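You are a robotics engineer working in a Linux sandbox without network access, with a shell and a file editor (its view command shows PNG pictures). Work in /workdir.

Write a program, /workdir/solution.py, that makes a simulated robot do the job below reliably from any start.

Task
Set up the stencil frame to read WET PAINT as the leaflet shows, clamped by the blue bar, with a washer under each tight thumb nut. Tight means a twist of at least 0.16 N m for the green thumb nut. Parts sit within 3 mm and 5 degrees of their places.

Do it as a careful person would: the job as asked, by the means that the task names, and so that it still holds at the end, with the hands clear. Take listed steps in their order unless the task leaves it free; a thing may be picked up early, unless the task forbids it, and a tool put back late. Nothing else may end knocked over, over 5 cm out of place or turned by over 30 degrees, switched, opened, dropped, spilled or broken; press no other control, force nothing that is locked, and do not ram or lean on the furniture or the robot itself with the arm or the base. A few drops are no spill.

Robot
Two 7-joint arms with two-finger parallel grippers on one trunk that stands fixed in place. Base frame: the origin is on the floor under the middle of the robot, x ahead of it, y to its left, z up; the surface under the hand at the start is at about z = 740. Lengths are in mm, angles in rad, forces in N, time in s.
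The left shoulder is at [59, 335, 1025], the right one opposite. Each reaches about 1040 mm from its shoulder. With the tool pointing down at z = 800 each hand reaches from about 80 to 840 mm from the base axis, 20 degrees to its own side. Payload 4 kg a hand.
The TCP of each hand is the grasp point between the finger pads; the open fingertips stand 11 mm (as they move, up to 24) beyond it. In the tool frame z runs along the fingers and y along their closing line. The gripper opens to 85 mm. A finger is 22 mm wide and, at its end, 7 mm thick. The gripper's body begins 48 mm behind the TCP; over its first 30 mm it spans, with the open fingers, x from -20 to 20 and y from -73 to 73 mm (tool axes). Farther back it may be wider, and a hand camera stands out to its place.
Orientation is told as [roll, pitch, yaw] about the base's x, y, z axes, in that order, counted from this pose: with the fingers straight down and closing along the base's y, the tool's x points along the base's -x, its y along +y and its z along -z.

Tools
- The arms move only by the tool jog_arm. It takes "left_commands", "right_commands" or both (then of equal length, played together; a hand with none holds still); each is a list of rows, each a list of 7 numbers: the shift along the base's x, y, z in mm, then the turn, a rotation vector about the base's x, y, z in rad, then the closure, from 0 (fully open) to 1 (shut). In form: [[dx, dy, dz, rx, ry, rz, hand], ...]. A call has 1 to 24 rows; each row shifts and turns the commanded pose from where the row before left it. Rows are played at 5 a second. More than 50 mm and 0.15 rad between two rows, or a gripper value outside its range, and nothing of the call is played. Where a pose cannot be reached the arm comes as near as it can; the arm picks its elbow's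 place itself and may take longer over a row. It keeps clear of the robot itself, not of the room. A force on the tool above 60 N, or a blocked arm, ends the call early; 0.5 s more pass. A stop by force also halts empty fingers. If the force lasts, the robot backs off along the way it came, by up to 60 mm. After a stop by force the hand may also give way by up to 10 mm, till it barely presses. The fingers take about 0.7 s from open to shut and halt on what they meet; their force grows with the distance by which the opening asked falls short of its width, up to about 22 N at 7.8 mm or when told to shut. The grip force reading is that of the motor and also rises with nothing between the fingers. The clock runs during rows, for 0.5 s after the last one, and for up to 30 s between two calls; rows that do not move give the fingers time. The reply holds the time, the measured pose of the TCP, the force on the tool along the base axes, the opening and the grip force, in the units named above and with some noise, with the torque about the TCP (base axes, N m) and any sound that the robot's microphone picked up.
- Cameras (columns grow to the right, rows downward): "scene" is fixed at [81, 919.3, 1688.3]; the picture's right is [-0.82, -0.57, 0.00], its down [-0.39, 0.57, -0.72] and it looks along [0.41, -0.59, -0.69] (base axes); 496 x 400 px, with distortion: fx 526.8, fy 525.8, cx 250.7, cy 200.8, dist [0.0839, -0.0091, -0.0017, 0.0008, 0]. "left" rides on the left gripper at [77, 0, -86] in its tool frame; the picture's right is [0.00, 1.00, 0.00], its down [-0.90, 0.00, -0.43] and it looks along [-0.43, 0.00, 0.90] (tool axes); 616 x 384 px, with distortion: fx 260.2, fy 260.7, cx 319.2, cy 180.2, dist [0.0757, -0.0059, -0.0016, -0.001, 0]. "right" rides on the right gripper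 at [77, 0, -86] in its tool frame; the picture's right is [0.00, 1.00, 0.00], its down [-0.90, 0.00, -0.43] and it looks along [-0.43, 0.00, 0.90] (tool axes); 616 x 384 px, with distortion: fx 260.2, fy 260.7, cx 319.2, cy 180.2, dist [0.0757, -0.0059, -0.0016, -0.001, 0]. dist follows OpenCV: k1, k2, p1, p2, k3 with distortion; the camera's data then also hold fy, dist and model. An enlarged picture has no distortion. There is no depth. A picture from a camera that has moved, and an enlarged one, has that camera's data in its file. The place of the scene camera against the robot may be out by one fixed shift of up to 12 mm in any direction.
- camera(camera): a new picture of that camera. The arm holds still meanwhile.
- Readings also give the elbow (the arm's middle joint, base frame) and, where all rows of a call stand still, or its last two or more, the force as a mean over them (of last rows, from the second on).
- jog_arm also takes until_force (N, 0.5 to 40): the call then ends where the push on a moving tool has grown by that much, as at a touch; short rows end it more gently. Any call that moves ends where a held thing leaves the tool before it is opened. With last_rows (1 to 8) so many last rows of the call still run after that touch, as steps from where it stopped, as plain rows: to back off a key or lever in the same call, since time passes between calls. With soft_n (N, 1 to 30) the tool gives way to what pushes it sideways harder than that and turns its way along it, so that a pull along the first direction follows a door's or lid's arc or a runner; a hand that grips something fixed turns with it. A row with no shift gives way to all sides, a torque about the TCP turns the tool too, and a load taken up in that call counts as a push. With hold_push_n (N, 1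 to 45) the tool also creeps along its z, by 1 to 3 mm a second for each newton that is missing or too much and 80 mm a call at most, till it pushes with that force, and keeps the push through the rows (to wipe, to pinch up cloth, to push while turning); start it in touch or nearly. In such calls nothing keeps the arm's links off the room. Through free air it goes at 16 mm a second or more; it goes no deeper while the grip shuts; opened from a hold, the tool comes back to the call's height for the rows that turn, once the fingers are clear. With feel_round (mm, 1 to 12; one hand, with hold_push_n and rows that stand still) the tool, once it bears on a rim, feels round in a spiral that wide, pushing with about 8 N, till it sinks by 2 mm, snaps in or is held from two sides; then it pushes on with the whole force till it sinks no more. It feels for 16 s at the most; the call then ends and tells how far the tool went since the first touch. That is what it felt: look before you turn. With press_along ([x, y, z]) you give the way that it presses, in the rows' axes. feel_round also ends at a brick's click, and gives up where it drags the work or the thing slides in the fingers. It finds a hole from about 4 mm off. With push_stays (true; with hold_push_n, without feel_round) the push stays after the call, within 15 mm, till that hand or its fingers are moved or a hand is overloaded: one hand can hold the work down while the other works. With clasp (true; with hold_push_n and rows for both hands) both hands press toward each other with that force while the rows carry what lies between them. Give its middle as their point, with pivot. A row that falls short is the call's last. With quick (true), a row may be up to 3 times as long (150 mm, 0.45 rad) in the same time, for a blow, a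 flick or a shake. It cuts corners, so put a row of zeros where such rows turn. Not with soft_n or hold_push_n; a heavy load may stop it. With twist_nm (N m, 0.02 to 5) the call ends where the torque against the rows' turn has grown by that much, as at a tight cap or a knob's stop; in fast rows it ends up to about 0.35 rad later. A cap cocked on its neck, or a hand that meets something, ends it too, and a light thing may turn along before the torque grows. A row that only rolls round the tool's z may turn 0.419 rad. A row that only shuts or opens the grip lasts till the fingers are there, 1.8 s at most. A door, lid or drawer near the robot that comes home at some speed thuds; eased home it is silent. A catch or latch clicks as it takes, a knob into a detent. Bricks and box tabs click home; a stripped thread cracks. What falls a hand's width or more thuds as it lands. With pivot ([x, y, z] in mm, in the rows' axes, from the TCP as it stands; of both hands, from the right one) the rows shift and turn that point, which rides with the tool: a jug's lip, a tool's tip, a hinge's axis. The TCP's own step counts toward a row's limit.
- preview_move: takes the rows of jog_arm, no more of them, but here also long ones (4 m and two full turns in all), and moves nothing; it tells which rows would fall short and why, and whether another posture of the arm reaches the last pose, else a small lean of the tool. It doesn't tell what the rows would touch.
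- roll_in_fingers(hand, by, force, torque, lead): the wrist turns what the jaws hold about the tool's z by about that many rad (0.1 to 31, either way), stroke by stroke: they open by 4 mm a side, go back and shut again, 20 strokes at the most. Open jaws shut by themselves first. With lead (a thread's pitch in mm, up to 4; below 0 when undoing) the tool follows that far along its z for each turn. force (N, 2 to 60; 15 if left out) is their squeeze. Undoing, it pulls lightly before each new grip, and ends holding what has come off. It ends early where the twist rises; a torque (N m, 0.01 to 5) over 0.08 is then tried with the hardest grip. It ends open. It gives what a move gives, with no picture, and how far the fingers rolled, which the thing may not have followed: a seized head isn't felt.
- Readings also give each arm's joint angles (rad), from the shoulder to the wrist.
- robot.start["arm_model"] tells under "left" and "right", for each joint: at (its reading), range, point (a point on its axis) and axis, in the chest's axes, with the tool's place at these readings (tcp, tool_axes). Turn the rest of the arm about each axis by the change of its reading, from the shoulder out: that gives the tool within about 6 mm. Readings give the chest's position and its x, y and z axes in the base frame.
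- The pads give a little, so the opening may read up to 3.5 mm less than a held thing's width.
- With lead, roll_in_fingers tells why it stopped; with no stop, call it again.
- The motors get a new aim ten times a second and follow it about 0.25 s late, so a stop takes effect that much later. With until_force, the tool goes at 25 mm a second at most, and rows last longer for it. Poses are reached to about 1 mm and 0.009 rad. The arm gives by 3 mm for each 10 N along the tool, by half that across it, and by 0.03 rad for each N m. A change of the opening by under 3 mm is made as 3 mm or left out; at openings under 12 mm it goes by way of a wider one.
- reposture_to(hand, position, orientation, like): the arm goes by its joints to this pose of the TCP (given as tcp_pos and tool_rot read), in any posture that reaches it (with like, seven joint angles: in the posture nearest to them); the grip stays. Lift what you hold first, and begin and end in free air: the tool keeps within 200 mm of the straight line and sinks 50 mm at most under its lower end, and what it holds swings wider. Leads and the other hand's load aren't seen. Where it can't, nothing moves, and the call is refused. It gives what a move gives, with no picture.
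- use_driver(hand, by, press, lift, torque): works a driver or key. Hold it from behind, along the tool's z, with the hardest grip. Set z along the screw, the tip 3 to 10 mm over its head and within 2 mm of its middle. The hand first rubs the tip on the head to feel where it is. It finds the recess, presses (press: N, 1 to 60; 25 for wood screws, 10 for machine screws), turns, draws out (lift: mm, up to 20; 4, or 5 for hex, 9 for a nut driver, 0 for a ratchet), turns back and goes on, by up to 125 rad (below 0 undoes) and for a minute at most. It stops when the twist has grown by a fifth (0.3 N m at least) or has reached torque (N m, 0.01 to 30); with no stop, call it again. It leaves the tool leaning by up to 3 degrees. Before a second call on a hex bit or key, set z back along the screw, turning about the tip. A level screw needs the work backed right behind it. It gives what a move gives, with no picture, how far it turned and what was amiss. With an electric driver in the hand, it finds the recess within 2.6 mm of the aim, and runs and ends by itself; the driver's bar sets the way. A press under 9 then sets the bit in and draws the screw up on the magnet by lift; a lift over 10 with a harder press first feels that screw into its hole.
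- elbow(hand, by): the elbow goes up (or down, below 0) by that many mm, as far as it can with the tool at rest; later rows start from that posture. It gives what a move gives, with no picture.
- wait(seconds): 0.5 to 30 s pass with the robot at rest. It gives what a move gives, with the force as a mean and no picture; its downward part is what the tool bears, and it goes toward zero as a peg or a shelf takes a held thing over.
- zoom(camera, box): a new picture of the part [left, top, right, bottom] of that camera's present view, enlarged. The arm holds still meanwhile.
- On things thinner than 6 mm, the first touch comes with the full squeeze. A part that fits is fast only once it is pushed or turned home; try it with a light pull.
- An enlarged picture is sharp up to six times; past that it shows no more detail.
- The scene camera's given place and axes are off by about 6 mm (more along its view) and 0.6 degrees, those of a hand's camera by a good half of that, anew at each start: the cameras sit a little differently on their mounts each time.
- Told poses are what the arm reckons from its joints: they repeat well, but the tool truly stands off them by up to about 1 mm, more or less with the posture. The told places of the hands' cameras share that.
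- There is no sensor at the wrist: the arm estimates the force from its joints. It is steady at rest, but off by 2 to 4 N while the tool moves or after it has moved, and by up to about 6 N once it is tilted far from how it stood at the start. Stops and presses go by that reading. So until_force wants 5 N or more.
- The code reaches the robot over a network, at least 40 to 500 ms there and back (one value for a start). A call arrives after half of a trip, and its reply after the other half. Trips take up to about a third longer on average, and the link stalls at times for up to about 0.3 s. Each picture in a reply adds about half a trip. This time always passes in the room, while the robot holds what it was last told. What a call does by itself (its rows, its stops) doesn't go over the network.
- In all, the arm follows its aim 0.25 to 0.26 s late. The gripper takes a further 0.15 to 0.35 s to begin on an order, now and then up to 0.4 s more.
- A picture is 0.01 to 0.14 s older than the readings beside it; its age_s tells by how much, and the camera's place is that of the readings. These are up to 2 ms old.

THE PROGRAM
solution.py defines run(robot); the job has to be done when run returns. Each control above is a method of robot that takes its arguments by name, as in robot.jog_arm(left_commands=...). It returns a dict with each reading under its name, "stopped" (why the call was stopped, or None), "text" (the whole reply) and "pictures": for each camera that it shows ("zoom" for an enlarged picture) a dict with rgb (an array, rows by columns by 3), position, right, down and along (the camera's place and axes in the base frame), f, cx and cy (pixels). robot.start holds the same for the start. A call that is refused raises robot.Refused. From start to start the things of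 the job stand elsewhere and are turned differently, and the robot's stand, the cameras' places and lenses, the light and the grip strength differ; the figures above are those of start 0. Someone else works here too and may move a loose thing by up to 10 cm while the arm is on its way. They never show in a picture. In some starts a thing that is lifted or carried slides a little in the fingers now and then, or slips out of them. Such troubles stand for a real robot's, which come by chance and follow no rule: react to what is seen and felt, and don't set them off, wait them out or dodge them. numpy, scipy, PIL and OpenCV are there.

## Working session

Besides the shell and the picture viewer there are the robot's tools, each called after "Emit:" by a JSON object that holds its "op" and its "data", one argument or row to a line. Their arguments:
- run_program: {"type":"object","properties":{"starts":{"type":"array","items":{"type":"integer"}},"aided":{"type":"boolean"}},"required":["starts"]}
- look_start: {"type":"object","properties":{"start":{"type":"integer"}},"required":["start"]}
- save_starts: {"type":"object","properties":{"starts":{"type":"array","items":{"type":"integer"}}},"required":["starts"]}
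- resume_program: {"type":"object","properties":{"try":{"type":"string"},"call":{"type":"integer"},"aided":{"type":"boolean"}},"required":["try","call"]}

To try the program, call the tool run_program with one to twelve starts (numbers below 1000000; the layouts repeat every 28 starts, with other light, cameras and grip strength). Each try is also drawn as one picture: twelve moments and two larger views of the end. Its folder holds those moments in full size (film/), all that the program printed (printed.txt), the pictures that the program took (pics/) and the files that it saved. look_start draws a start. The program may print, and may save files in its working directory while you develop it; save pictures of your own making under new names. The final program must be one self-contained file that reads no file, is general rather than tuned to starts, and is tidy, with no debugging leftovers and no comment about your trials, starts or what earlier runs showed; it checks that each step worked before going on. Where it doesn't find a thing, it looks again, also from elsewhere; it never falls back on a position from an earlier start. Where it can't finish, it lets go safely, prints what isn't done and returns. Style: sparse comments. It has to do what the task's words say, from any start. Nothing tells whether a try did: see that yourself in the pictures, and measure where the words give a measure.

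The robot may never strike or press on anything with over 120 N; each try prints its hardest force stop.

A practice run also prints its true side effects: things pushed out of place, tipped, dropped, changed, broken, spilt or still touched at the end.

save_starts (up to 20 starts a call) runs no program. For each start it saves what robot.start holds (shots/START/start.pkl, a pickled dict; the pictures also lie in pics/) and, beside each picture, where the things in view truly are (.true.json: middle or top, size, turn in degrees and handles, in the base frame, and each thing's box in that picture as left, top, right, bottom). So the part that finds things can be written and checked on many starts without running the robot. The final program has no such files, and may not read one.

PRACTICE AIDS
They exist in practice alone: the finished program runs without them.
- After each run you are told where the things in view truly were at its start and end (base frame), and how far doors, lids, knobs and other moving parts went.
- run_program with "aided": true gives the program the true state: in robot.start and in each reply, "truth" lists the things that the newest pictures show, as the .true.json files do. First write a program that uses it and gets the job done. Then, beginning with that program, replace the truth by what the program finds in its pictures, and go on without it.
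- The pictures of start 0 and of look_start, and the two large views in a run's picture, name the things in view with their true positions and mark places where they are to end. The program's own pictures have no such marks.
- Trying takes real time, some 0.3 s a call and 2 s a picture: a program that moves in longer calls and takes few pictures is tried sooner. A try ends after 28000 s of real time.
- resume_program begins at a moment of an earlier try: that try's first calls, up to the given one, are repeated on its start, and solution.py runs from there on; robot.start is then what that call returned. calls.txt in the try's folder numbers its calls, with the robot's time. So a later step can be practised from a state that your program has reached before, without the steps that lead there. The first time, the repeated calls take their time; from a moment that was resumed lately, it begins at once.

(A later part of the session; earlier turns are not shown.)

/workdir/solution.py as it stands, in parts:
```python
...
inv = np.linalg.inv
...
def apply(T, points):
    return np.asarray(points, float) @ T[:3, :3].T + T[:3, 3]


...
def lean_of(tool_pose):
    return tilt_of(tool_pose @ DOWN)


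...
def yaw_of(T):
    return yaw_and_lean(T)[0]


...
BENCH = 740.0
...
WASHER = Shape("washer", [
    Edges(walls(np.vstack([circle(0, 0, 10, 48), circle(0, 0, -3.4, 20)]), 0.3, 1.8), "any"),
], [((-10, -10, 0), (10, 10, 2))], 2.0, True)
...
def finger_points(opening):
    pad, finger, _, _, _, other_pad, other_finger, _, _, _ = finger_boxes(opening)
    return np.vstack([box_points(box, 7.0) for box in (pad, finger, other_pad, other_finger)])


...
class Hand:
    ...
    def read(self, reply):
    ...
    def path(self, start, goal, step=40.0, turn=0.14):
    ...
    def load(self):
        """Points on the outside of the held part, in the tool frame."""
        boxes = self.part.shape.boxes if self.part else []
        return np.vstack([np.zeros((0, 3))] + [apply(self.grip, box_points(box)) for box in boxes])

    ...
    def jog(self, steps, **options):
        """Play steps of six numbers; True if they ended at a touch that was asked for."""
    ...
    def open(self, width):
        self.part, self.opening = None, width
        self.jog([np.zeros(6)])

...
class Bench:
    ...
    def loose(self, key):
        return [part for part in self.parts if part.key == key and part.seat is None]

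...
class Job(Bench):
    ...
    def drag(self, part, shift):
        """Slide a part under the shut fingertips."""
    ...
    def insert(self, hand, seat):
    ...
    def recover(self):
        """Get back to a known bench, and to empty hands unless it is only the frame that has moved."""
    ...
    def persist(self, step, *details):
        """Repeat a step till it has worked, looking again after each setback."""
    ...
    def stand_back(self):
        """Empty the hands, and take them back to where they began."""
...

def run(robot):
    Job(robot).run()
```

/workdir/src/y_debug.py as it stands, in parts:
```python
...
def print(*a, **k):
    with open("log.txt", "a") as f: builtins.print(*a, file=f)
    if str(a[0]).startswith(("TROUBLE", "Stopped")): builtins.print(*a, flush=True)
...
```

View /tmp/b.jpg

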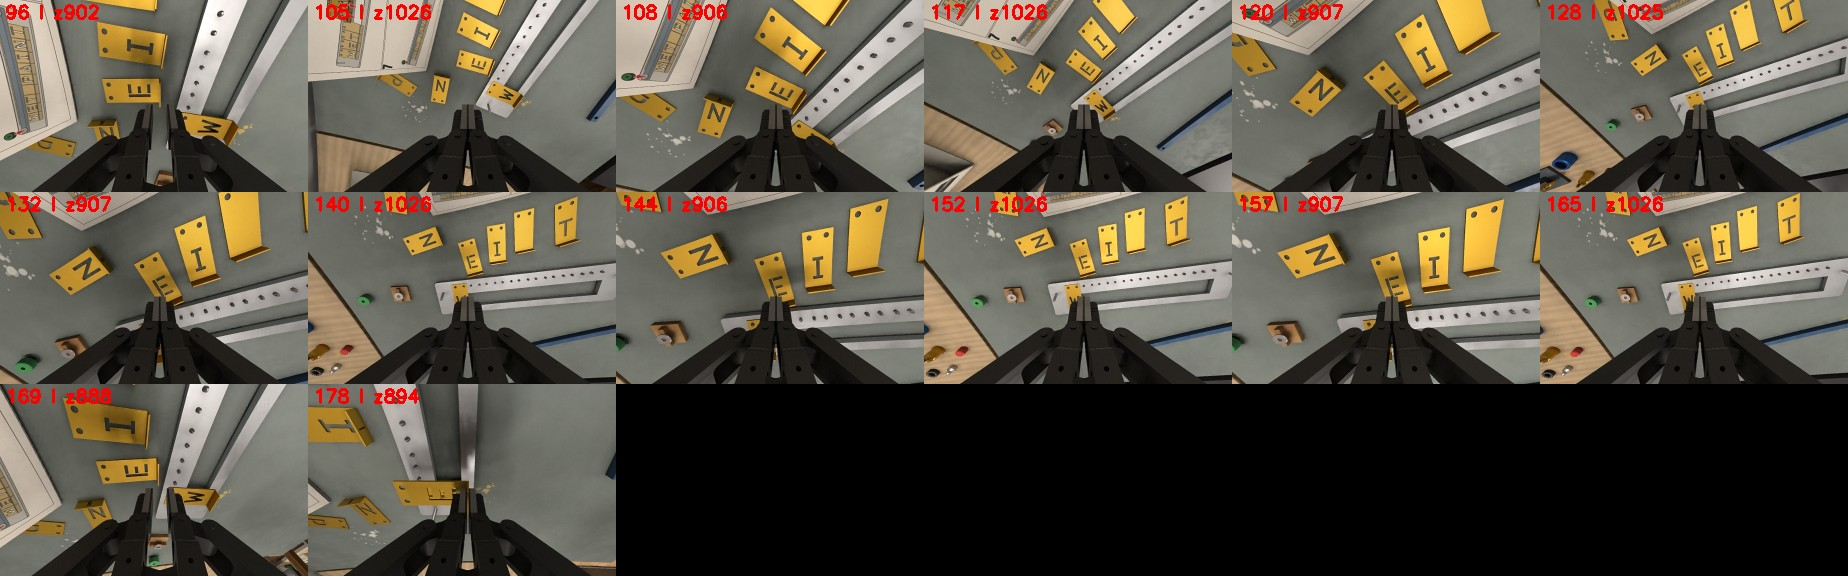

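View /tmp/c.jpg

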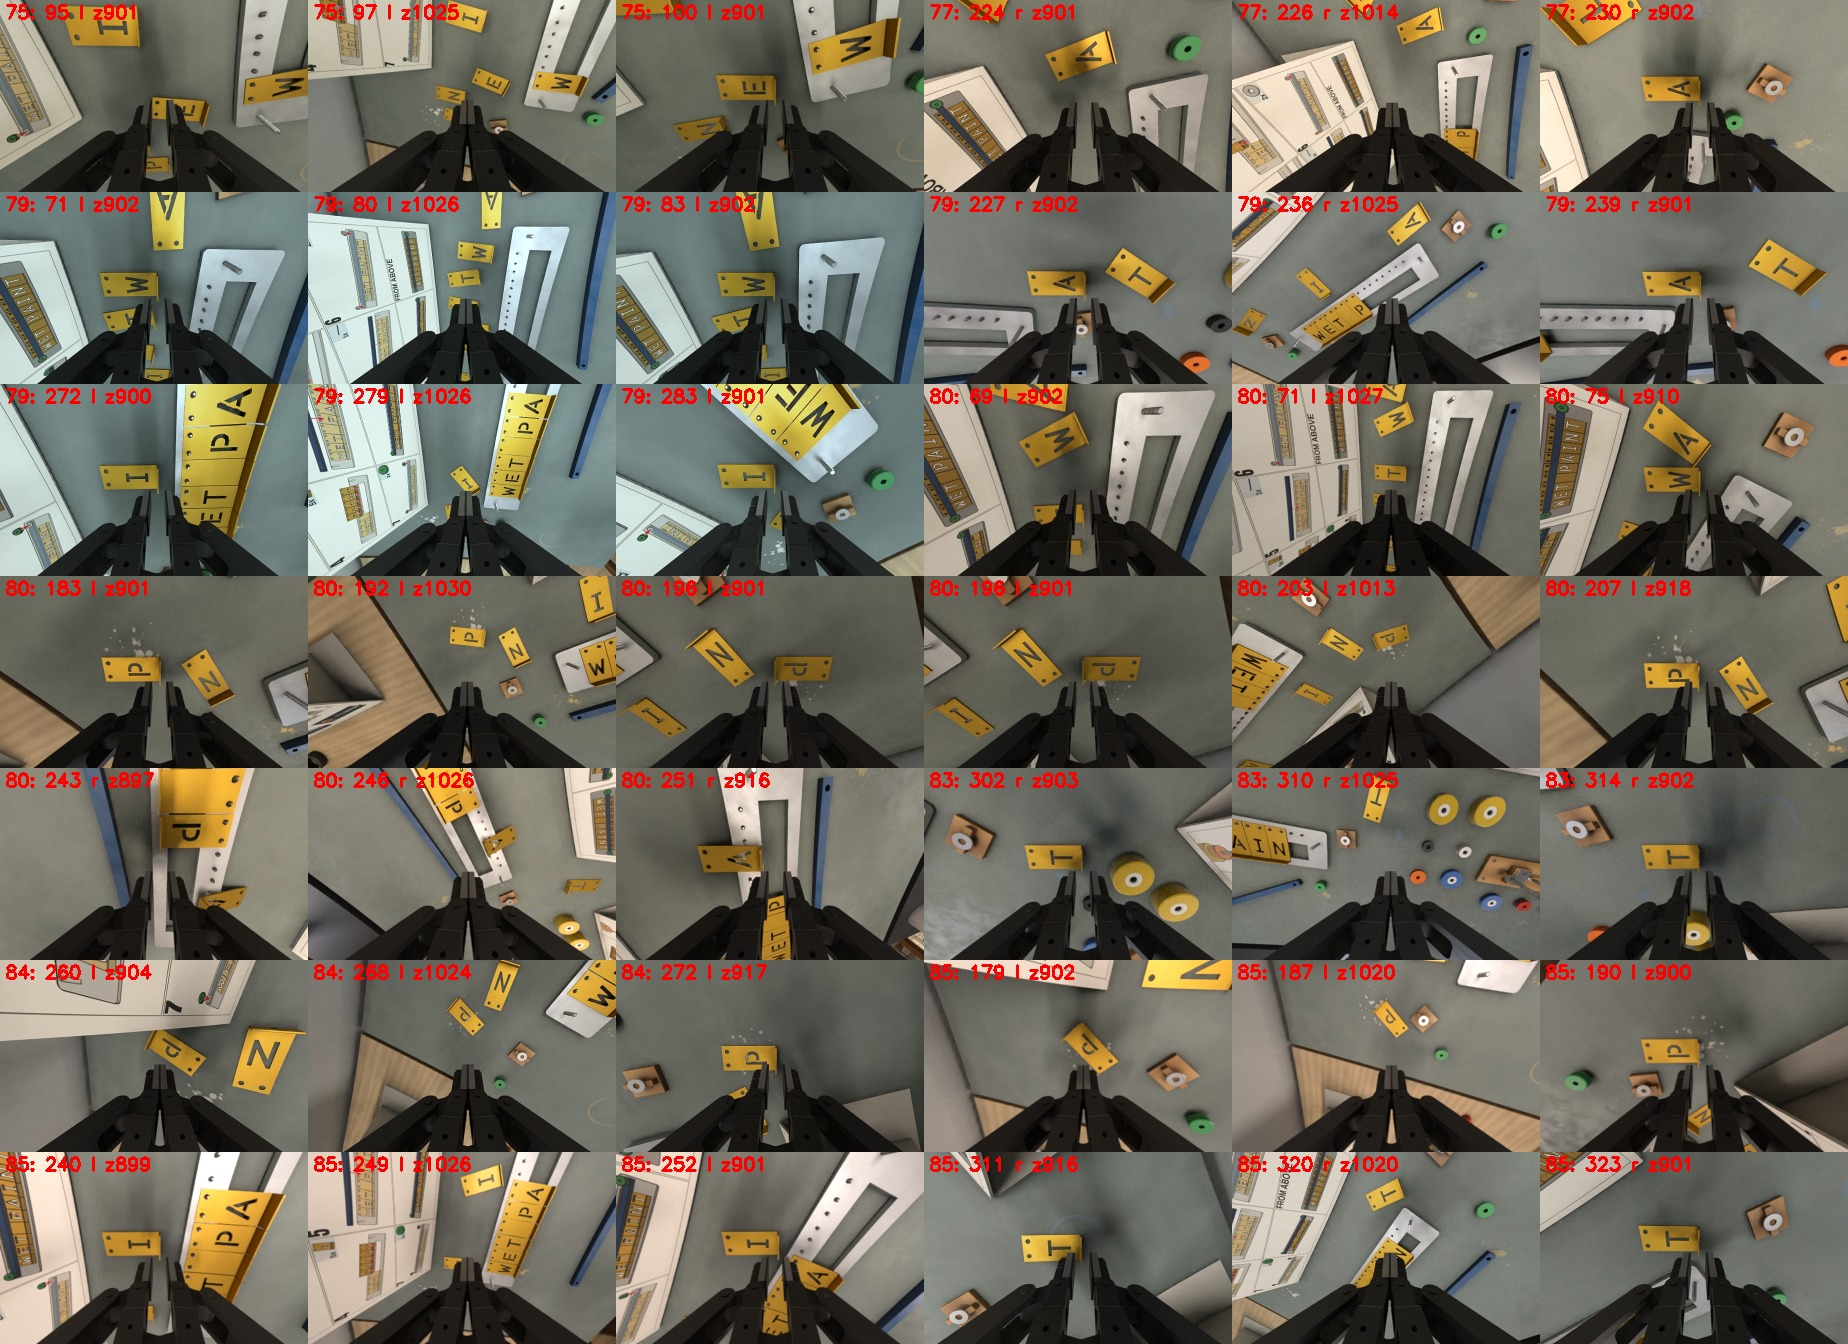

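View /workdir/runs/068_start84/film.png

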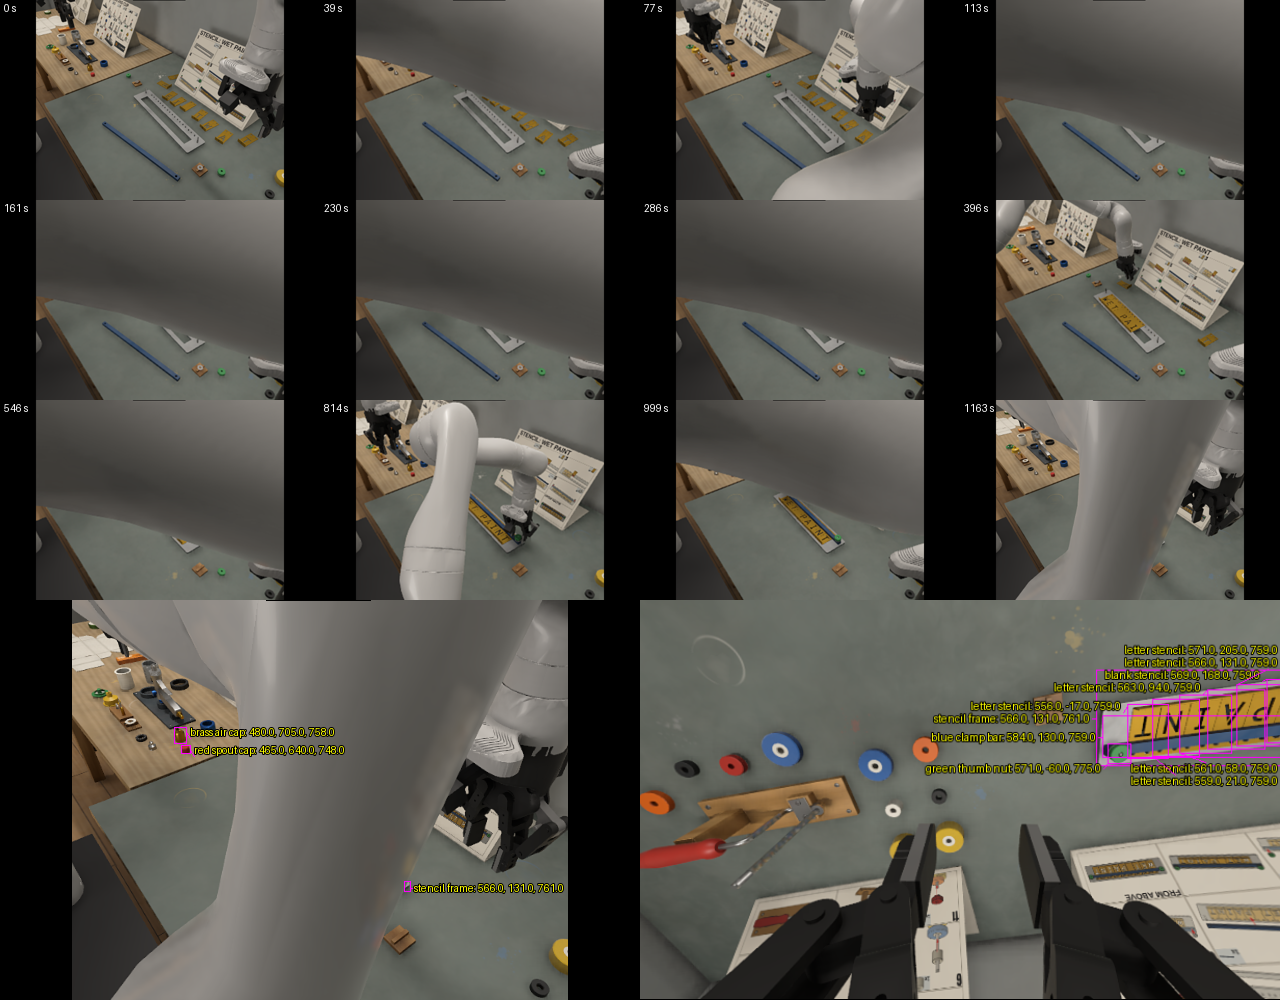

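```bash
cd /workdir && sed -n 1156,1425p solution.py
```

```text
        lift = max(0, how.floor - apply(grasp, tips)[:, 2].min())
        cost = 60 * abs(swing - how.swings[0]) + 250 * abs(cant) + 40 * abs(skew) + 1.5 * abs(shift) + 3.5 * abs(side)
        options.append((cost, raised(grasp, lift), raised(square, lift)))
    return sorted(options, key=lambda option: option[0])


def righted(shape, grip):
    """The least tilt to which a tipped nut can be swung above the bench, and the tool's pose for it."""
    swung = [tool((0, 0, 0), lean=(0, swing, 0)) for swing in np.linspace(LOW_SWING, HIGH_SWING, 19)]
    return cheapest([(tilt_of(T @ grip @ shape.edges[0].lie), T) for T in swung])


def turned(seat, shape):
    """The poses in the frame that are as good as this one."""
    count = {"stencil": 1, "bar": 2}.get(shape.name, 12)
    return [seat @ pose(yaw=2 * PI * k / count) for k in range(count)]


def lean_limit(shape):
    return HIGH_SWING + 0.15 if shape is WASHER else 0.3


def cheapest(options):
    return min(options, key=lambda option: option[0], default=None)


class Job(Bench):
    def __init__(self, robot):
        super().__init__(robot)
        self.steps = [(letter, pose((PITCH * (slot - 4), 0, FRAME_TOP))) for slot, letter in enumerate(TEXT)]
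        self.steps.append(("bar", pose((0, STUD_V, FRAME_TOP + 2))))
        self.steps += [(key, pose((u, STUD_V, z))) for key, z in (("washer", BAR_TOP), ("nut", NUT_START))
                       for u in (-STUD_U, STUD_U)]
        self.tried, self.doubted = [], []
        self.setbacks, self.dice = 0, np.random.default_rng(0)
        self.failures = (Trouble, robot.Refused, ValueError)

    def open_steps(self, count=None):
        placed = [part for part in self.parts if part.seat is not None]
        return [(key, seat) for key, seat in self.steps[:count]
                if not any(part.key == key and apart(seat, part.seat) < 1 for part in placed)]

    # -------- choosing how to take a part

    def whim(self):
        """A cost that varies the choices after a setback."""
        return self.dice.uniform(0, 10 * np.clip(self.setbacks - 1, 0, 3))

    def seat_for(self, hand, shape, grip, seat):
        """The cost and the pose of the best way to bring a part to its seat with this grip, or None."""
        options = []
        for option in turned(seat, shape):
            T = hand.frame @ option @ inv(grip)
            if (lean_of(T) < lean_limit(shape) and hand.reaches(T, 20) and hand.reaches(raised(T, 45), 20)
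                    and self.leaflets.gap(apply(T, hand_points(0))) > 5):
                # The camera should be over free pins, over the frame when at a stud, and away from the other hand.
                toward = (inv(hand.frame) @ T)[0, 0]
                cost = {"stencil": -4 * toward, "bar": -10 * hand.side * T[1, 0]}.get(
                    shape.name, 30 + 30 * toward * np.sign(seat[0, 3]))
                options.append((cost + abs(hand.angles(T)[2] - PI), option))
        return cheapest(options)

    def plan(self, part, seat):
        """The best way to grip the part where it lies, or None."""
        how, best = HANDLING[part.kind], None
        body, fingers = hand_points(how.opening), finger_points(how.opening)
        points, span = (np.vstack([fingers, body]), 160) if how.swings[0] else (fingers, 60)
        near = [solid for solid in self.obstacles(part) if box_gap(apply(part.T, how.pinch), *solid) < span]
        for base, grasp, square in grasps(part.kind):
            if best and base > best.cost + 10:
                break
            T = part.T @ grasp
            hands = [hand for hand in self.hands if hand.reaches(T) and hand.reaches(raised(T, 50))]
            headroom = self.leaflets.gap(apply(T, body)) if hands else 0
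            if headroom < 5:
                continue
            room = min([box_gap(apply(T, points), *solid).min() for solid in near], default=how.room)
            if room < 1 and part.rest is None and not part.fallen():
                continue
            base += max(0, 20 - headroom) + 7 * max(0, how.room - room)
            for hand in hands:
                if part.tipped:
                    onward = (50 * righted(part.shape, inv(square))[0], None)
                else:
                    onward = self.seat_for(hand, part.shape, inv(square), seat)
                cost = base + (onward[0] if onward else 120) + apart(hand.T, T) / 100 + self.whim()
                cost += 30 * sum(each is hand and offset(T, tried) < 15 for each, tried in self.tried)
                cost += 8 * abs(how.swings[0] * np.cos(hand.angles(T)[2]))  # a steep lean suits the arm best sideways
                if (onward or part.rest is None) and (best is None or cost < best.cost):
                    best = Plan(cost, hand, grasp, inv(square))
        return best

    # -------- taking

    def confirm(self, hand, part):
        """Look at the part from just above it; a part that has gone is struck off."""
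        view, solids = hand.look(), self.seated_solids(part.shape)
        if part.shape is BAR or part.fallen():
            spread = freedom(part.shape, True)
            if part.shape is BAR:  # only its middle shows
                spread = [0.01, 3, 2 if part.fallen() else 0.6, 0.004, 0.004, 0.01]
            if part.heaped:
                found = fit(lettered(part.key), [view], part.T, [2, 2, 1, 0.03, 0.03, 0.03], (3, 2, 1.5))
            else:
                found = fit(part.shape, [view], part.T, spread, (6, 4, 2, 1.5), solids)
            now = Part(part.shape, found.T, part.key) if found.quality > 0.6 else None
        else:
            shape, guess = (NUT if part.tipped else part.shape, part.T) if part.rest is None else (REST, part.rest)
            yaws = yaw_of(guess) + np.radians(np.arange(-12, 13, 3))
            now = self.examine(hand, shape, np.r_[guess[:2, 3], BENCH], 14 if part.tipped else 9, solids, yaws)
        same = now and now.key in (part.key, "?") and now.kind == part.kind
        if not same or abs(yaw_of(inv(now.T) @ part.T)) > 0.3:
            self.lose(part)
            if now:
                self.record(now)
            raise Trouble("the %s isn't as it was" % part.name)
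        part.shape, part.T, part.rest, part.floor = now.shape, now.T, now.rest, now.floor

    def pick(self, part, plan):
        hand, how = plan.hand, HANDLING[part.kind]
        hand.opening = how.opening
        self.travel(hand, raised(part.T @ plan.grasp, 45))
        self.confirm(hand, part)
        goal = part.T @ plan.grasp
        hand.move(raised(goal, 18))
        hand.settle(raised(goal, 18), [(0, 0, 20)], within=0.7, tries=3)
        if hand.move(goal, step=6, until_force=8) and hand.T[2, 3] > goal[2, 3] + 2.5:
            self.lose(part)
            raise Trouble("the fingers came down on something beside the %s" % part.name)
        if part.kind == "bare washer":
            hand.sink(8, 8, 6)
            hand.move(raised(goal, -1))
        hand.open(0.0)
        if not 0.5 * how.width < hand.width < how.width + 2.5:
            hand.open(how.opening)
            self.lose(part)
            raise Trouble("the fingers missed the %s" % part.name)
        off = apply(inv(hand.T) @ part.T, how.pinch) - apply(plan.grip, how.pinch)
        grip = shifted(plan.grip, off * (1, 0, 1))  # along their closing line the pads centre the part
        hand.part, hand.grip, hand.held_width = part, grip, hand.width
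        hand.rise(12)

    def way_out(self, part, seat, limit):
        """The slide that best brings the part to where it can be gripped, if it costs under the limit."""
        if limit < 10 or part.rest is not None or part.fallen():
            return None
        rim = apply(part.T, box_points(part.shape.boxes[0], 12))
        rim = rim[rim[:, 2] > part.T[2, 3] + 1]
        near = [solid for solid in self.obstacles(part) if box_gap(rim, *solid).min() < 210]
        options = []
        for length, angle in product((15, *range(30, 200, 20)), np.radians(np.arange(0, 360, 15))):
            shift = length * np.array([np.cos(angle), np.sin(angle), 0])
            swept = np.vstack([rim + s * shift for s in np.linspace(15 / length, 1, length // 10)])
            room = min([box_gap(swept, *solid).min() for solid in near], default=9)
            cost = length / 2 + 15 * max(0, 8 - room) + 10 * max(0, -self.leaflets.gap(swept))
            options.append((cost + self.whim(), shift))
        best, home = (limit, None), part.T
        for cost, shift in sorted(options, key=lambda option: option[0]):
            if cost < best[0]:
                part.T = shifted(home, 0.85 * shift)
                plan = self.plan(part, seat)
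                if plan and cost + plan.cost < best[0]:
                    best = cost + plan.cost, shift
        part.T = home
        return best[1]

    def drag(self, part, shift):
        """Slide a part under the shut fingertips."""
        top = (0, 0, part.shape.boxes[0][1][2])
        middle = apply(part.T, top)
        hand, T = self.vantage(middle, (0, 0, tip_reach(0)), room=6)
        hand.opening = 0.0
        self.travel(hand, raised(T, 55))
        self.confirm(hand, part)
        T = shifted(T, apply(part.T, top) - middle)
        T = raised(T, middle[2] - apply(T, finger_points(0))[:, 2].min())
        self.lose(part)

        def cramp(aside):
            tips = apply(T, finger_points(0)) + aside
            return norm(aside) + 4 * max(0, 5 - min(box_gap(tips, *solid).min() for solid in self.obstacles()))

        T = shifted(T, min(grid(np.arange(-8, 9, 2), np.arange(-8, 9, 2), [0]), key=cramp))
        if not hand.move(raised(T, 7), step=15, until_force=8) and hand.sink(14, 14, 6):
            count = int(norm(shift) / 6)
            # A washer needs a push to follow; one on the foot of a rest would then take the rest along.
            firm = part.shape is WASHER and apply(hand.T, finger_points(0))[:, 2].min() < BENCH + 4.5
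            hand.jog([np.r_[shift / count, 0, 0, 0]] * count, **({"hold_push_n": 7} if firm else {}))
            part.T = shifted(part.T, shift)
        hand.rise(30)

    # -------- measuring what is held

    def see_grip(self, hand, views, solids=()):
        """Measure how the part sits in the fingers."""
        shape, best = hand.part.shape, None
        pads = inv(hand.grip) @ pose((0, 0, 18))
        reaches = {"bar": (10, 7, 4, 2.5, 1.5, 1), "stencil": (5, 3, 2, 1.2, 1)}.get(shape.name, (3, 2, 1.2, 0.8, 0.6))
        spread = [4, 0.03 if shape is STENCIL else 0.5, 1.5, 0.002, 0.1, 0.01]
        tip = 0.0375 if shape is BAR else 0.25
        slips = ((0, 0, 0), (-4, 0, 0), (4, 0, 0), (0, 5, 0), (0, 0, -tip), (0, 0, tip), (-9, 0, 0), (9, 0, 0))
        for x, z, swing in slips:
            start = hand.T @ hand.grip @ pads @ pose((x, 0, z), lean=(0, swing, 0)) @ inv(pads)
            found = fit(shape, views, start, spread, reaches, solids, pads)
            if best is None or found.quality > best.quality + 0.03:
                best = found
            if best.quality > 0.85:
                break
        if best.quality < 0.55:
            raise Trouble("the %s doesn't sit well in the fingers" % hand.part.name)
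        hand.grip = inv(hand.T) @ best.T

    def measure(self, hand):
        """The frame's pose, with the grip measured in the same pictures."""
        part, views = hand.part, [hand.look()]
        load = [(hand.T @ hand.grip, np.array(box) + [[-2], [2]]) for box in part.shape.boxes]
        frame = self.see_frame(hand, views, load, lengthwise=part.shape is not BAR)
        if part.shape is BAR:  # the other hand sees one end; its views are shifted to agree on the frame
            helper = self.other(hand)
            ends = self.see_stud(helper)
            agree = frame @ inv(self.see_frame(helper, ends, load))
            for view in ends:
                view.T, view.fingers = agree @ view.T, [(agree @ T, box) for T, box in view.fingers]
            views += ends
        elif part.shape is not STENCIL:
            views = [hand.zoom(apply(hand.T @ hand.grip, (0, 0, 8 * (part.shape is NUT))), 19)]
        self.see_grip(hand, views, self.seated_solids(STENCIL) if part.shape is STENCIL else [])
        return frame

    def near_stud(self, hand):
        studs = apply(hand.frame, [(u, STUD_V, STUD_TOP) for u in (-STUD_U, STUD_U)])
        return studs[(hand.side * studs[:, 1]).argmax()]

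    def watch_stud(self, hand):
        hand.opening = 0.0
        self.fly(hand, self.vantage(self.near_stud(hand), (22, 0, 80), [hand], across=hand.frame[:3, 0])[1])

    def see_stud(self, hand):
        return [hand.look(), hand.zoom(self.near_stud(hand), 38)]

    # -------- checking a seat

    def hover(self, shape, seat):
        """Bring a hand over a seat as if to grip the part in it; returns the hand and the seat as it is turned."""
        grip = inv(grasps(shape.name)[0][2])
        options = []
        for hand in self.hands:
            option = self.seat_for(hand, shape, grip, seat)
            if option:
                T = raised(hand.frame @ option[1] @ inv(grip), 32)
                cost = option[0] + apart(hand.T, T) / 40 + norm(T[:3, 3] - hand.shoulder) / 20
                options.append((cost, hand, T, option[1]))
        if not options:
            raise Trouble("no hand reaches the %s's seat" % shape.name)
        _, hand, T, seat = cheapest(options)
        hand.opening = HANDLING[shape.name].opening
        self.travel(hand, T)
        return hand, seat

    def see_seated(self, hand, part, seat):
        """The pose in the frame of a part that is in or near its seat, or None."""
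        shape = part.shape
        views = self.see_stud(hand) if shape is BAR else [hand.look()]
        frame = self.see_frame(hand, views, [(hand.frame @ seat, box) for box in shape.boxes])
        solids = [solid for other in self.seated(shape) if other is not part for solid in other.solids()]
        about, starts = np.eye(4), [seat]
        if shape is STENCIL:  # one that has missed its pins lies on them, sloping down to its lip
            about, spread = pose((0, LIP_V, 0)), [1.5, 0.7, 0.2, 0.06, 0.004, 0.03]
            starts.append(seat @ about @ pose(lean=(0.1, 0, 0)) @ inv(about))
            solids += [(frame @ seat @ pose((u, PIN_V, 0)), ((-2.5, -2.5, 0), (2.5, 2.5, 8))) for u in (-10, 10)]
```

```bash
cd /workdir && cat tl.py; ls runs/068_start84/pics | sed -n 1,400p | awk -F_ '$1>=90 && $1<=180' | tr '\n' ' '; sed -n 92,180p runs/068_start84/calls.txt | tr '\n' ';'
```

```text
import glob, json, os, sys
def pics(d):
    out = []
    for f in glob.glob(d + "/pics/*.json"):
        n, cam = os.path.basename(f)[:-5].split("_")[:2]
        out.append((int(n), cam, json.load(open(f))["position"], f[:-5] + ".png"))
    return sorted(out)
if __name__ == "__main__":
  for d in sorted(glob.glob("runs/%s_start*" % sys.argv[1]), key=lambda d: int(d.split("start")[1])):
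    ps = pics(d); calls = open(d + "/calls.txt").read().splitlines()
    first = next(n for n, cam, p, _ in ps if n > 45 and cam != "zoom" and p[2] < 960)
    high = [(n, cam[0], [round(v) for v in p]) for n, cam, p, _ in ps if n > first and cam != "zoom" and p[2] > 995]
    print(d, len(calls), "first", first, "rolls", sum("roll_in" in c for c in calls), "reposture", sum("repost" in c for c in calls), high)
093_left.json 093_left.png 096_left.json 096_left.png 105_left.json 105_left.png 106_zoom.json 106_zoom.png 108_left.json 108_left.png 117_left.json 117_left.png 118_zoom.json 118_zoom.png 120_left.json 120_left.png 128_left.json 128_left.png 129_zoom.json 129_zoom.png 132_left.json 132_left.png 140_left.json 140_left.png 141_zoom.json 141_zoom.png 142_zoom.json 142_zoom.png 144_left.json 144_left.png 152_left.json 152_left.png 153_zoom.json 153_zoom.png 154_zoom.json 154_zoom.png 157_left.json 157_left.png 165_left.json 165_left.png 166_zoom.json 166_zoom.png 167_zoom.json 167_zoom.png 169_left.json 169_left.png 178_left.json 178_left.png 92 130.5 s jog_arm;93 131.7 s jog_arm;94 132.8 s jog_arm;95 134.4 s jog_arm;96 134.5 s camera;97 134.8 s zoom;98 138.1 s jog_arm;99 138.2 s camera;100 141.1 s jog_arm;101 144.4 s jog_arm;102 145.4 s jog_arm;103 146.6 s jog_arm;104 147.7 s jog_arm;105 149.3 s jog_arm;106 149.4 s camera;107 149.7 s zoom;108 153.2 s jog_arm;109 153.2 s camera;110 156.2 s jog_arm;111 159.2 s jog_arm;112 160.2 s jog_arm;113 161.4 s jog_arm;114 162.5 s jog_arm;115 164.1 s jog_arm;116 164.2 s camera;117 164.6 s zoom;118 164.9 s zoom;119 168.4 s jog_arm;120 168.5 s camera;121 171.5 s jog_arm;122 174.6 s jog_arm;123 175.6 s jog_arm;124 176.7 s jog_arm;125 177.9 s jog_arm;126 179.4 s jog_arm;127 179.5 s camera;128 179.8 s zoom;129 180.1 s zoom;130 183.6 s jog_arm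;131 183.7 s camera;132 186.7 s jog_arm;133 189.8 s jog_arm;134 190.8 s jog_arm;135 192.0 s jog_arm;136 193.1 s jog_arm;137 194.7 s jog_arm;138 194.8 s camera;139 195.2 s zoom;140 195.4 s zoom;141 198.8 s jog_arm;142 198.9 s camera;143 200.0 s jog_arm;144 200.8 s jog_arm;145 202.3 s jog_arm;146 203.5 s jog_arm;147 204.7 s jog_arm;148 206.0 s jog_arm;149 207.6 s jog_arm;150 207.7 s camera;151 209.5 s jog_arm;152 210.4 s jog_arm;153 211.3 s jog_arm;154 212.1 s jog_arm;155 212.8 s jog_arm;156 214.2 s jog_arm;157 214.3 s camera;158 215.4 s jog_arm;159 215.5 s camera;160 217.5 s jog_arm;161 217.6 s camera;162 218.9 s jog_arm;163 220.1 s jog_arm;164 220.2 s camera;165 221.4 s jog_arm;166 223.6 s jog_arm;167 223.7 s camera;168 224.8 s jog_arm;169 226.2 s jog_arm;170 227.6 s jog_arm;171 228.8 s jog_arm;172 230.0 s jog_arm;173 232.0 s jog_arm;174 232.1 s camera;175 233.9 s jog_arm;176 235.3 s jog_arm;177 235.4 s camera;178 236.5 s jog_arm;179 237.3 s jog_arm;180 238.1 s jog_arm;
```

```bash
cd /workdir && cat > /tmp/m.py <<'E'
import sys, json; sys.path.insert(0,'/workdir')
import cv2, numpy as np
ims=[]
for n in (96,105,108,120,132,144,157,169):
    f="runs/068_start84/pics/%03d_left"%n
    d=json.load(open(f+".json")); im=cv2.imread(f+".png")
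    xs,ys=np.meshgrid(np.arange(760,580,-0.5),np.arange(330,150,-0.5),indexing='ij')
    P=np.stack([xs,ys,np.full_like(xs,742)],-1)-d['position']
    u,v,w=(P@np.array(d[k]) for k in ('right','down','along'))
    x,y=u/w,v/w; r=x*x+y*y; k=d['dist']; s=1+k[0]*r+k[1]*r*r
    o=cv2.remap(im,(d['f']*x*s+d['cx']).astype('f4'),(d.get('fy',d['f'])*y*s+d['cy']).astype('f4'),cv2.INTER_LINEAR)
    for g in range(0,360,40):
        o[g,::4]=255; o[::4,g]=255
    cv2.putText(o,str(n),(5,18),0,0.6,(0,0,255),2); ims.append(o)
cv2.imwrite('/tmp/a.jpg',np.vstack([np.hstack(ims[i:i+4]) for i in (0,4)]))
E
python /tmp/m.py; grep -n "def sink" -A28 solution.py; grep -n "def vantage" -A32 solution.py
```

```text
695:    def sink(self, by, rows, force):
696-        """True if the way down ends at a touch."""
697-        return self.jog([np.r_[0, 0, -by / rows, 0, 0, 0]] * rows, until_force=force)
698-
699-    def home(self):
700-        return self.upright((330, 430 * self.side, 1040), PI / 2)
701-
702-    def first_pose(self):
703-        return self.upright(self.robot.start[self.name + "_tcp_pos"], 0.4)
704-
705-    def unwind(self):
706-        """Go home by the joints, into a posture like the first one."""
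707-        self.rise(90)
708-        like = [*map(float, self.robot.start[self.name + "_joint angles"][:6]), PI / 2]
709-        self.read(self.robot.reposture_to(hand=self.name, position=self.home()[:3, 3].tolist(),
710-                                          orientation=[0.0, 0.0, float(yaw_of(self.home() @ DOWN))], like=like))
711-
712-    def open(self, width):
713-        self.part, self.opening = None, width
714-        self.jog([np.zeros(6)])
715-
716-    def let_go(self):
717-        """Lower what is held till it touches something, and open."""
718-        self.part = None
719-        self.sink(288, 24, 7)
720-        self.open(45.0)
721-
722-    def look(self):
723-        self.view = View(self.robot.camera(camera=self.name)["pictures"][self.name], self)
870:    def vantage(self, place, aim, hands=None, spin=None, across=(0, 0, 0), room=20):
871-        """A hand, and a pose for it that has the place at the given point of its tool frame.
872-        Given across, the line of sight is to be oblique, and square to that direction."""
873-        options, body = [], hand_points(0)
874-        leans = [(0, 0), *product((0.2, 0.4, 0.6), (0, -0.8, 0.8))]
875-        for hand, roll, (lean, veer) in product(hands or self.hands, np.arange(0.5, 5.8, 0.2), leans):
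876-            axis = apply(pose(yaw=bearing(place - hand.shoulder) + veer), (0, -1, 0))
877-            T = hand.upright(place, roll, lean * axis) @ pose(-np.array(aim))
878-            headroom = self.leaflets.gap(apply(T, body))
879-            if headroom > room and hand.reaches(T, 25) and hand.reaches(raised(T, 50), 20):
880-                sight = (T @ CAMERA)[:3, 3] - place
881-                cost = 4 * lean + abs(veer) + max(0, 30 - headroom) / 5
882-                cost += apart(T, hand.T) / 150 + abs(roll - (hand.roll if spin is None else spin))
883-                cost += abs(sight @ across) / 3 + max(0, 52 - abs(np.cross(sight, across)[2])) / 4
884-                options.append((cost, hand, T))
885-        if not options:
886-            raise Trouble("no pose reaches that place")
887-        return min(options, key=lambda option: option[0])[1:]
888-
889-    # -------- the frame
890-
891-    def frame_edges(self, with_pins=True):
892-        filled = [round(part.seat[0, 3] / PITCH) + 4 for part in self.seated(STENCIL)]
893-        return frame_shape([slot for slot in range(len(TEXT)) if slot not in filled], with_pins)
894-
895-    def frame_moved(self, hand, T):
896-        """Take up a new measure of the frame for both hands and for all that sits in it."""
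897-        shift = T @ inv(hand.frame)
898-        for each in self.hands:
899-            each.frame = pose((*apply(shift, each.frame[:3, 3])[:2], BENCH), yaw_of(shift @ each.frame))
900-        for part in self.parts:
901-            if part.seat is not None:
902-                part.T = T @ part.seat
```

View /tmp/a.jpg

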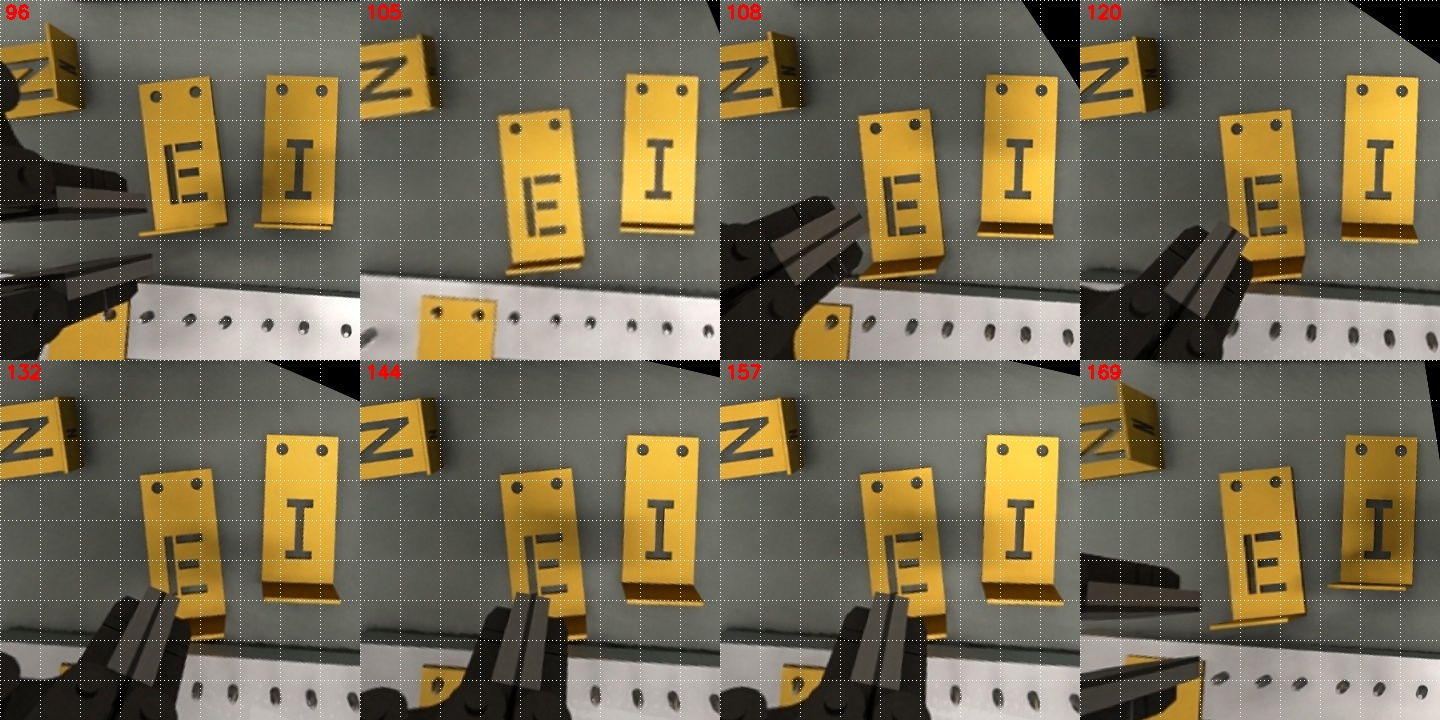

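```bash
cd /workdir && sed -n 610,698p solution.py; cat fin.py | head -30; ls src; cp solution.py h_drag.py && python - <<'E'
s=open('/workdir/h_drag.py').read()
old='''            firm = part.shape is WASHER and apply(hand.T, finger_points(0))[:, 2].min() < BENCH + 4.5
            hand.jog([np.r_[shift / count, 0, 0, 0]] * count, **({"hold_push_n": 7} if firm else {}))
'''
new='''            z0 = apply(hand.T, finger_points(0))[:, 2].min()
            hand.jog([np.r_[shift / count, 0, 0, 0]] * count, **({"hold_push_n": FIRMNESS[0]} if FIRMNESS[0] else {}))
            print("   tips %.1f -> %.1f lean %.2f" % (z0, apply(hand.T, finger_points(0))[:, 2].min(), lean_of(hand.T)), hand.name)
'''
assert old in s
s=s.replace(old,new)
s=s[:s.index("def run(robot):")]+'''FIRMNESS = [0]


def run(robot):
    job = Job(robot)
    for hand in job.hands:
        job.persist(job.prepare, hand)
    for key in "EI WA":
        for firm in (0, 7):
            for sign in (1, -1):
                try:
                    FIRMNESS[0] = firm
                    part = job.loose(key)[0]
                    before = part.T.copy()
                    shift = sign * 15 * before[:3, 1] * (1, 1, 0)
                    job.drag(part, shift)
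                    job.recover()
                    after = job.loose(key)[0].T
                    print(repr(key), "firm", firm, "asked", shift.round(0), "moved", (after - before)[:3, 3].round(1), "turn %.2f" % yaw_of(inv(before) @ after))
                except Exception as e:
                    print(key, firm, "error", repr(e))
    job.stand_back()
'''
open('/workdir/solution.py','w').write(s)
E
```

```text
        strays = wrist[2] < BENCH + 280 and abs(wrist[1] - self.frame[1, 3]) > 430
        if strays or not 280 < stretch < self.span - spare:
            return False
        upper = self.span - self.forearm
        dip = np.arccos((self.forearm ** 2 + stretch ** 2 - upper ** 2) / (2 * self.forearm * stretch))
        forearm = pose(yaw=bearing(way)) @ pose(lean=(0, dip - np.arcsin(way[2] / stretch), 0))
        _, sideways, upward = apply(inv(forearm), T[:3, 2])  # a wrist that goes through straight may flip over
        return upward < 0.25 * abs(sideways) - 0.05 and 0.3 < self.angles(T)[2] < 2 * PI - 0.45

    def upright(self, place, roll, lean=(0, 0, 0)):
        return tool(place, bearing(np.array(place) - self.shoulder) + self.side * roll, lean)

    def path(self, start, goal, step=40.0, turn=0.14):
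        (yaw0, lean0, _), (yaw1, lean1, _) = self.angles(start), self.angles(goal)
        shift = goal[:3, 3] - start[:3, 3]
        count = int(max(norm(shift) / step, np.hypot(yaw1 - yaw0, norm(lean0) + norm(lean1)) / turn
                        if abs(yaw1 - yaw0) > turn else np.hypot(yaw1 - yaw0, norm(lean1 - lean0)) / turn)) + 1
        way, most = [], max(self.span - 14, self.stretch(start), self.stretch(goal))
        for s in np.linspace(0, 1, count + 1):
            yaw, first, last = yaw0 + s * (yaw1 - yaw0), lean0, lean1
            if self.part:  # the lean turns along, which keeps the part level
                first, last = apply(pose(yaw=yaw - yaw0), lean0), apply(pose(yaw=yaw - yaw1), lean1)
            T = tool(start[:3, 3] + s * shift, yaw, first + s * (last - first))
            way.append(shifted(T, unit(self.shoulder - T[:3, 3]) * (1.15, 1.15, 0) * max(0, self.stretch(T) - most)))
        return way

    def load(self):
        """Points on the outside of the held part, in the tool frame."""
        boxes = self.part.shape.boxes if self.part else []
        return np.vstack([np.zeros((0, 3))] + [apply(self.grip, box_points(box)) for box in boxes])

    def slipped(self):
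        return self.width < 0.5 * self.held_width

    def jog(self, steps, **options):
        """Play steps of six numbers; True if they ended at a touch that was asked for."""
        rows = []
        for step in steps:
            count = int(max(norm(step[:3]) / 48, norm(step[3:]) / 0.146)) + 1
            rows += [[*map(float, step / count), float(1 - self.opening / 85)]] * count
        for first in range(0, len(rows), 24):
            stop = self.read(self.robot.jog_arm(**{self.name + "_commands": rows[first:first + 24]}, **options))
            if self.part:
                self.part.T = self.T @ self.grip
                if self.slipped():
                    raise Trouble("the %s has left the fingers" % self.part.name)
            if stop and "as much as was asked" in stop:
                return True
            if stop and "left the tool" not in stop:
                raise Trouble(stop)
            if stop:
                break
        return False

    def move(self, goal, step=40.0, turn=0.14, **options):
        for _ in range(3):
            way = self.path(self.T, goal, step, turn)
            steps = [np.r_[b[:3, 3] - a[:3, 3], untwist(b @ inv(a))[3:]] for a, b in zip(way, way[1:])]
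            if self.jog(steps + [np.zeros(6)], **options):
                return True
            miss = untwist(inv(goal) @ self.T)
            if norm(miss[:3]) < 4 and norm(miss[3:]) < 0.03:
                return False
            if self.force > 14:
                self.rise(15)
                raise Trouble("the %s hand has met something" % self.name)
        raise Trouble("the %s arm can't reach the pose" % self.name)

    def settle(self, goal, points=((0, 0, 0),), within=0.4, tries=14):
        """Work against the joints' dead band till the given tool points stand where the goal has them."""
        for _ in range(tries):
            miss = apply(goal, points) - apply(self.T, points)
            if norm(miss[:, :2], axis=1).max() < within and abs(miss[:, 2]).max() < 3 * within:
                return
            turn = untwist(goal @ inv(self.T))[3:]
            lever = apply(self.T, points).mean(0) - self.T[:3, 3]
            gain = 0.55 if abs(miss).max() < 2.5 else 0.85
            self.jog([gain * np.r_[miss.mean(0) - np.cross(turn, lever), turn]])
            if self.force > 14:
                raise Trouble("the %s hand has met something" % self.name)
            within *= 1.07

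    def rise(self, by):
        self.jog([np.r_[0, 0, by / 3, 0, 0, 0]] * 3)

    def sink(self, by, rows, force):
        """True if the way down ends at a touch."""
        return self.jog([np.r_[0, 0, -by / rows, 0, 0, 0]] * rows, until_force=force)

import glob, re, py_compile
src = "".join(open(f).read() for f in sorted(glob.glob("src/[a-f]_*.py")))
src = "".join(l for l in src.splitlines(True) if not re.match(r"\s*(note|log|log_jog|log_read|log_trouble|dump)\(", l))
open("solution.py", "w").write(src.rstrip() + "\n")
py_compile.compile("solution.py", doraise=True)
a_core.py
b_shapes.py
c_view.py
d_hand.py
e_bench.py
f_job.py
y_debug.py
```

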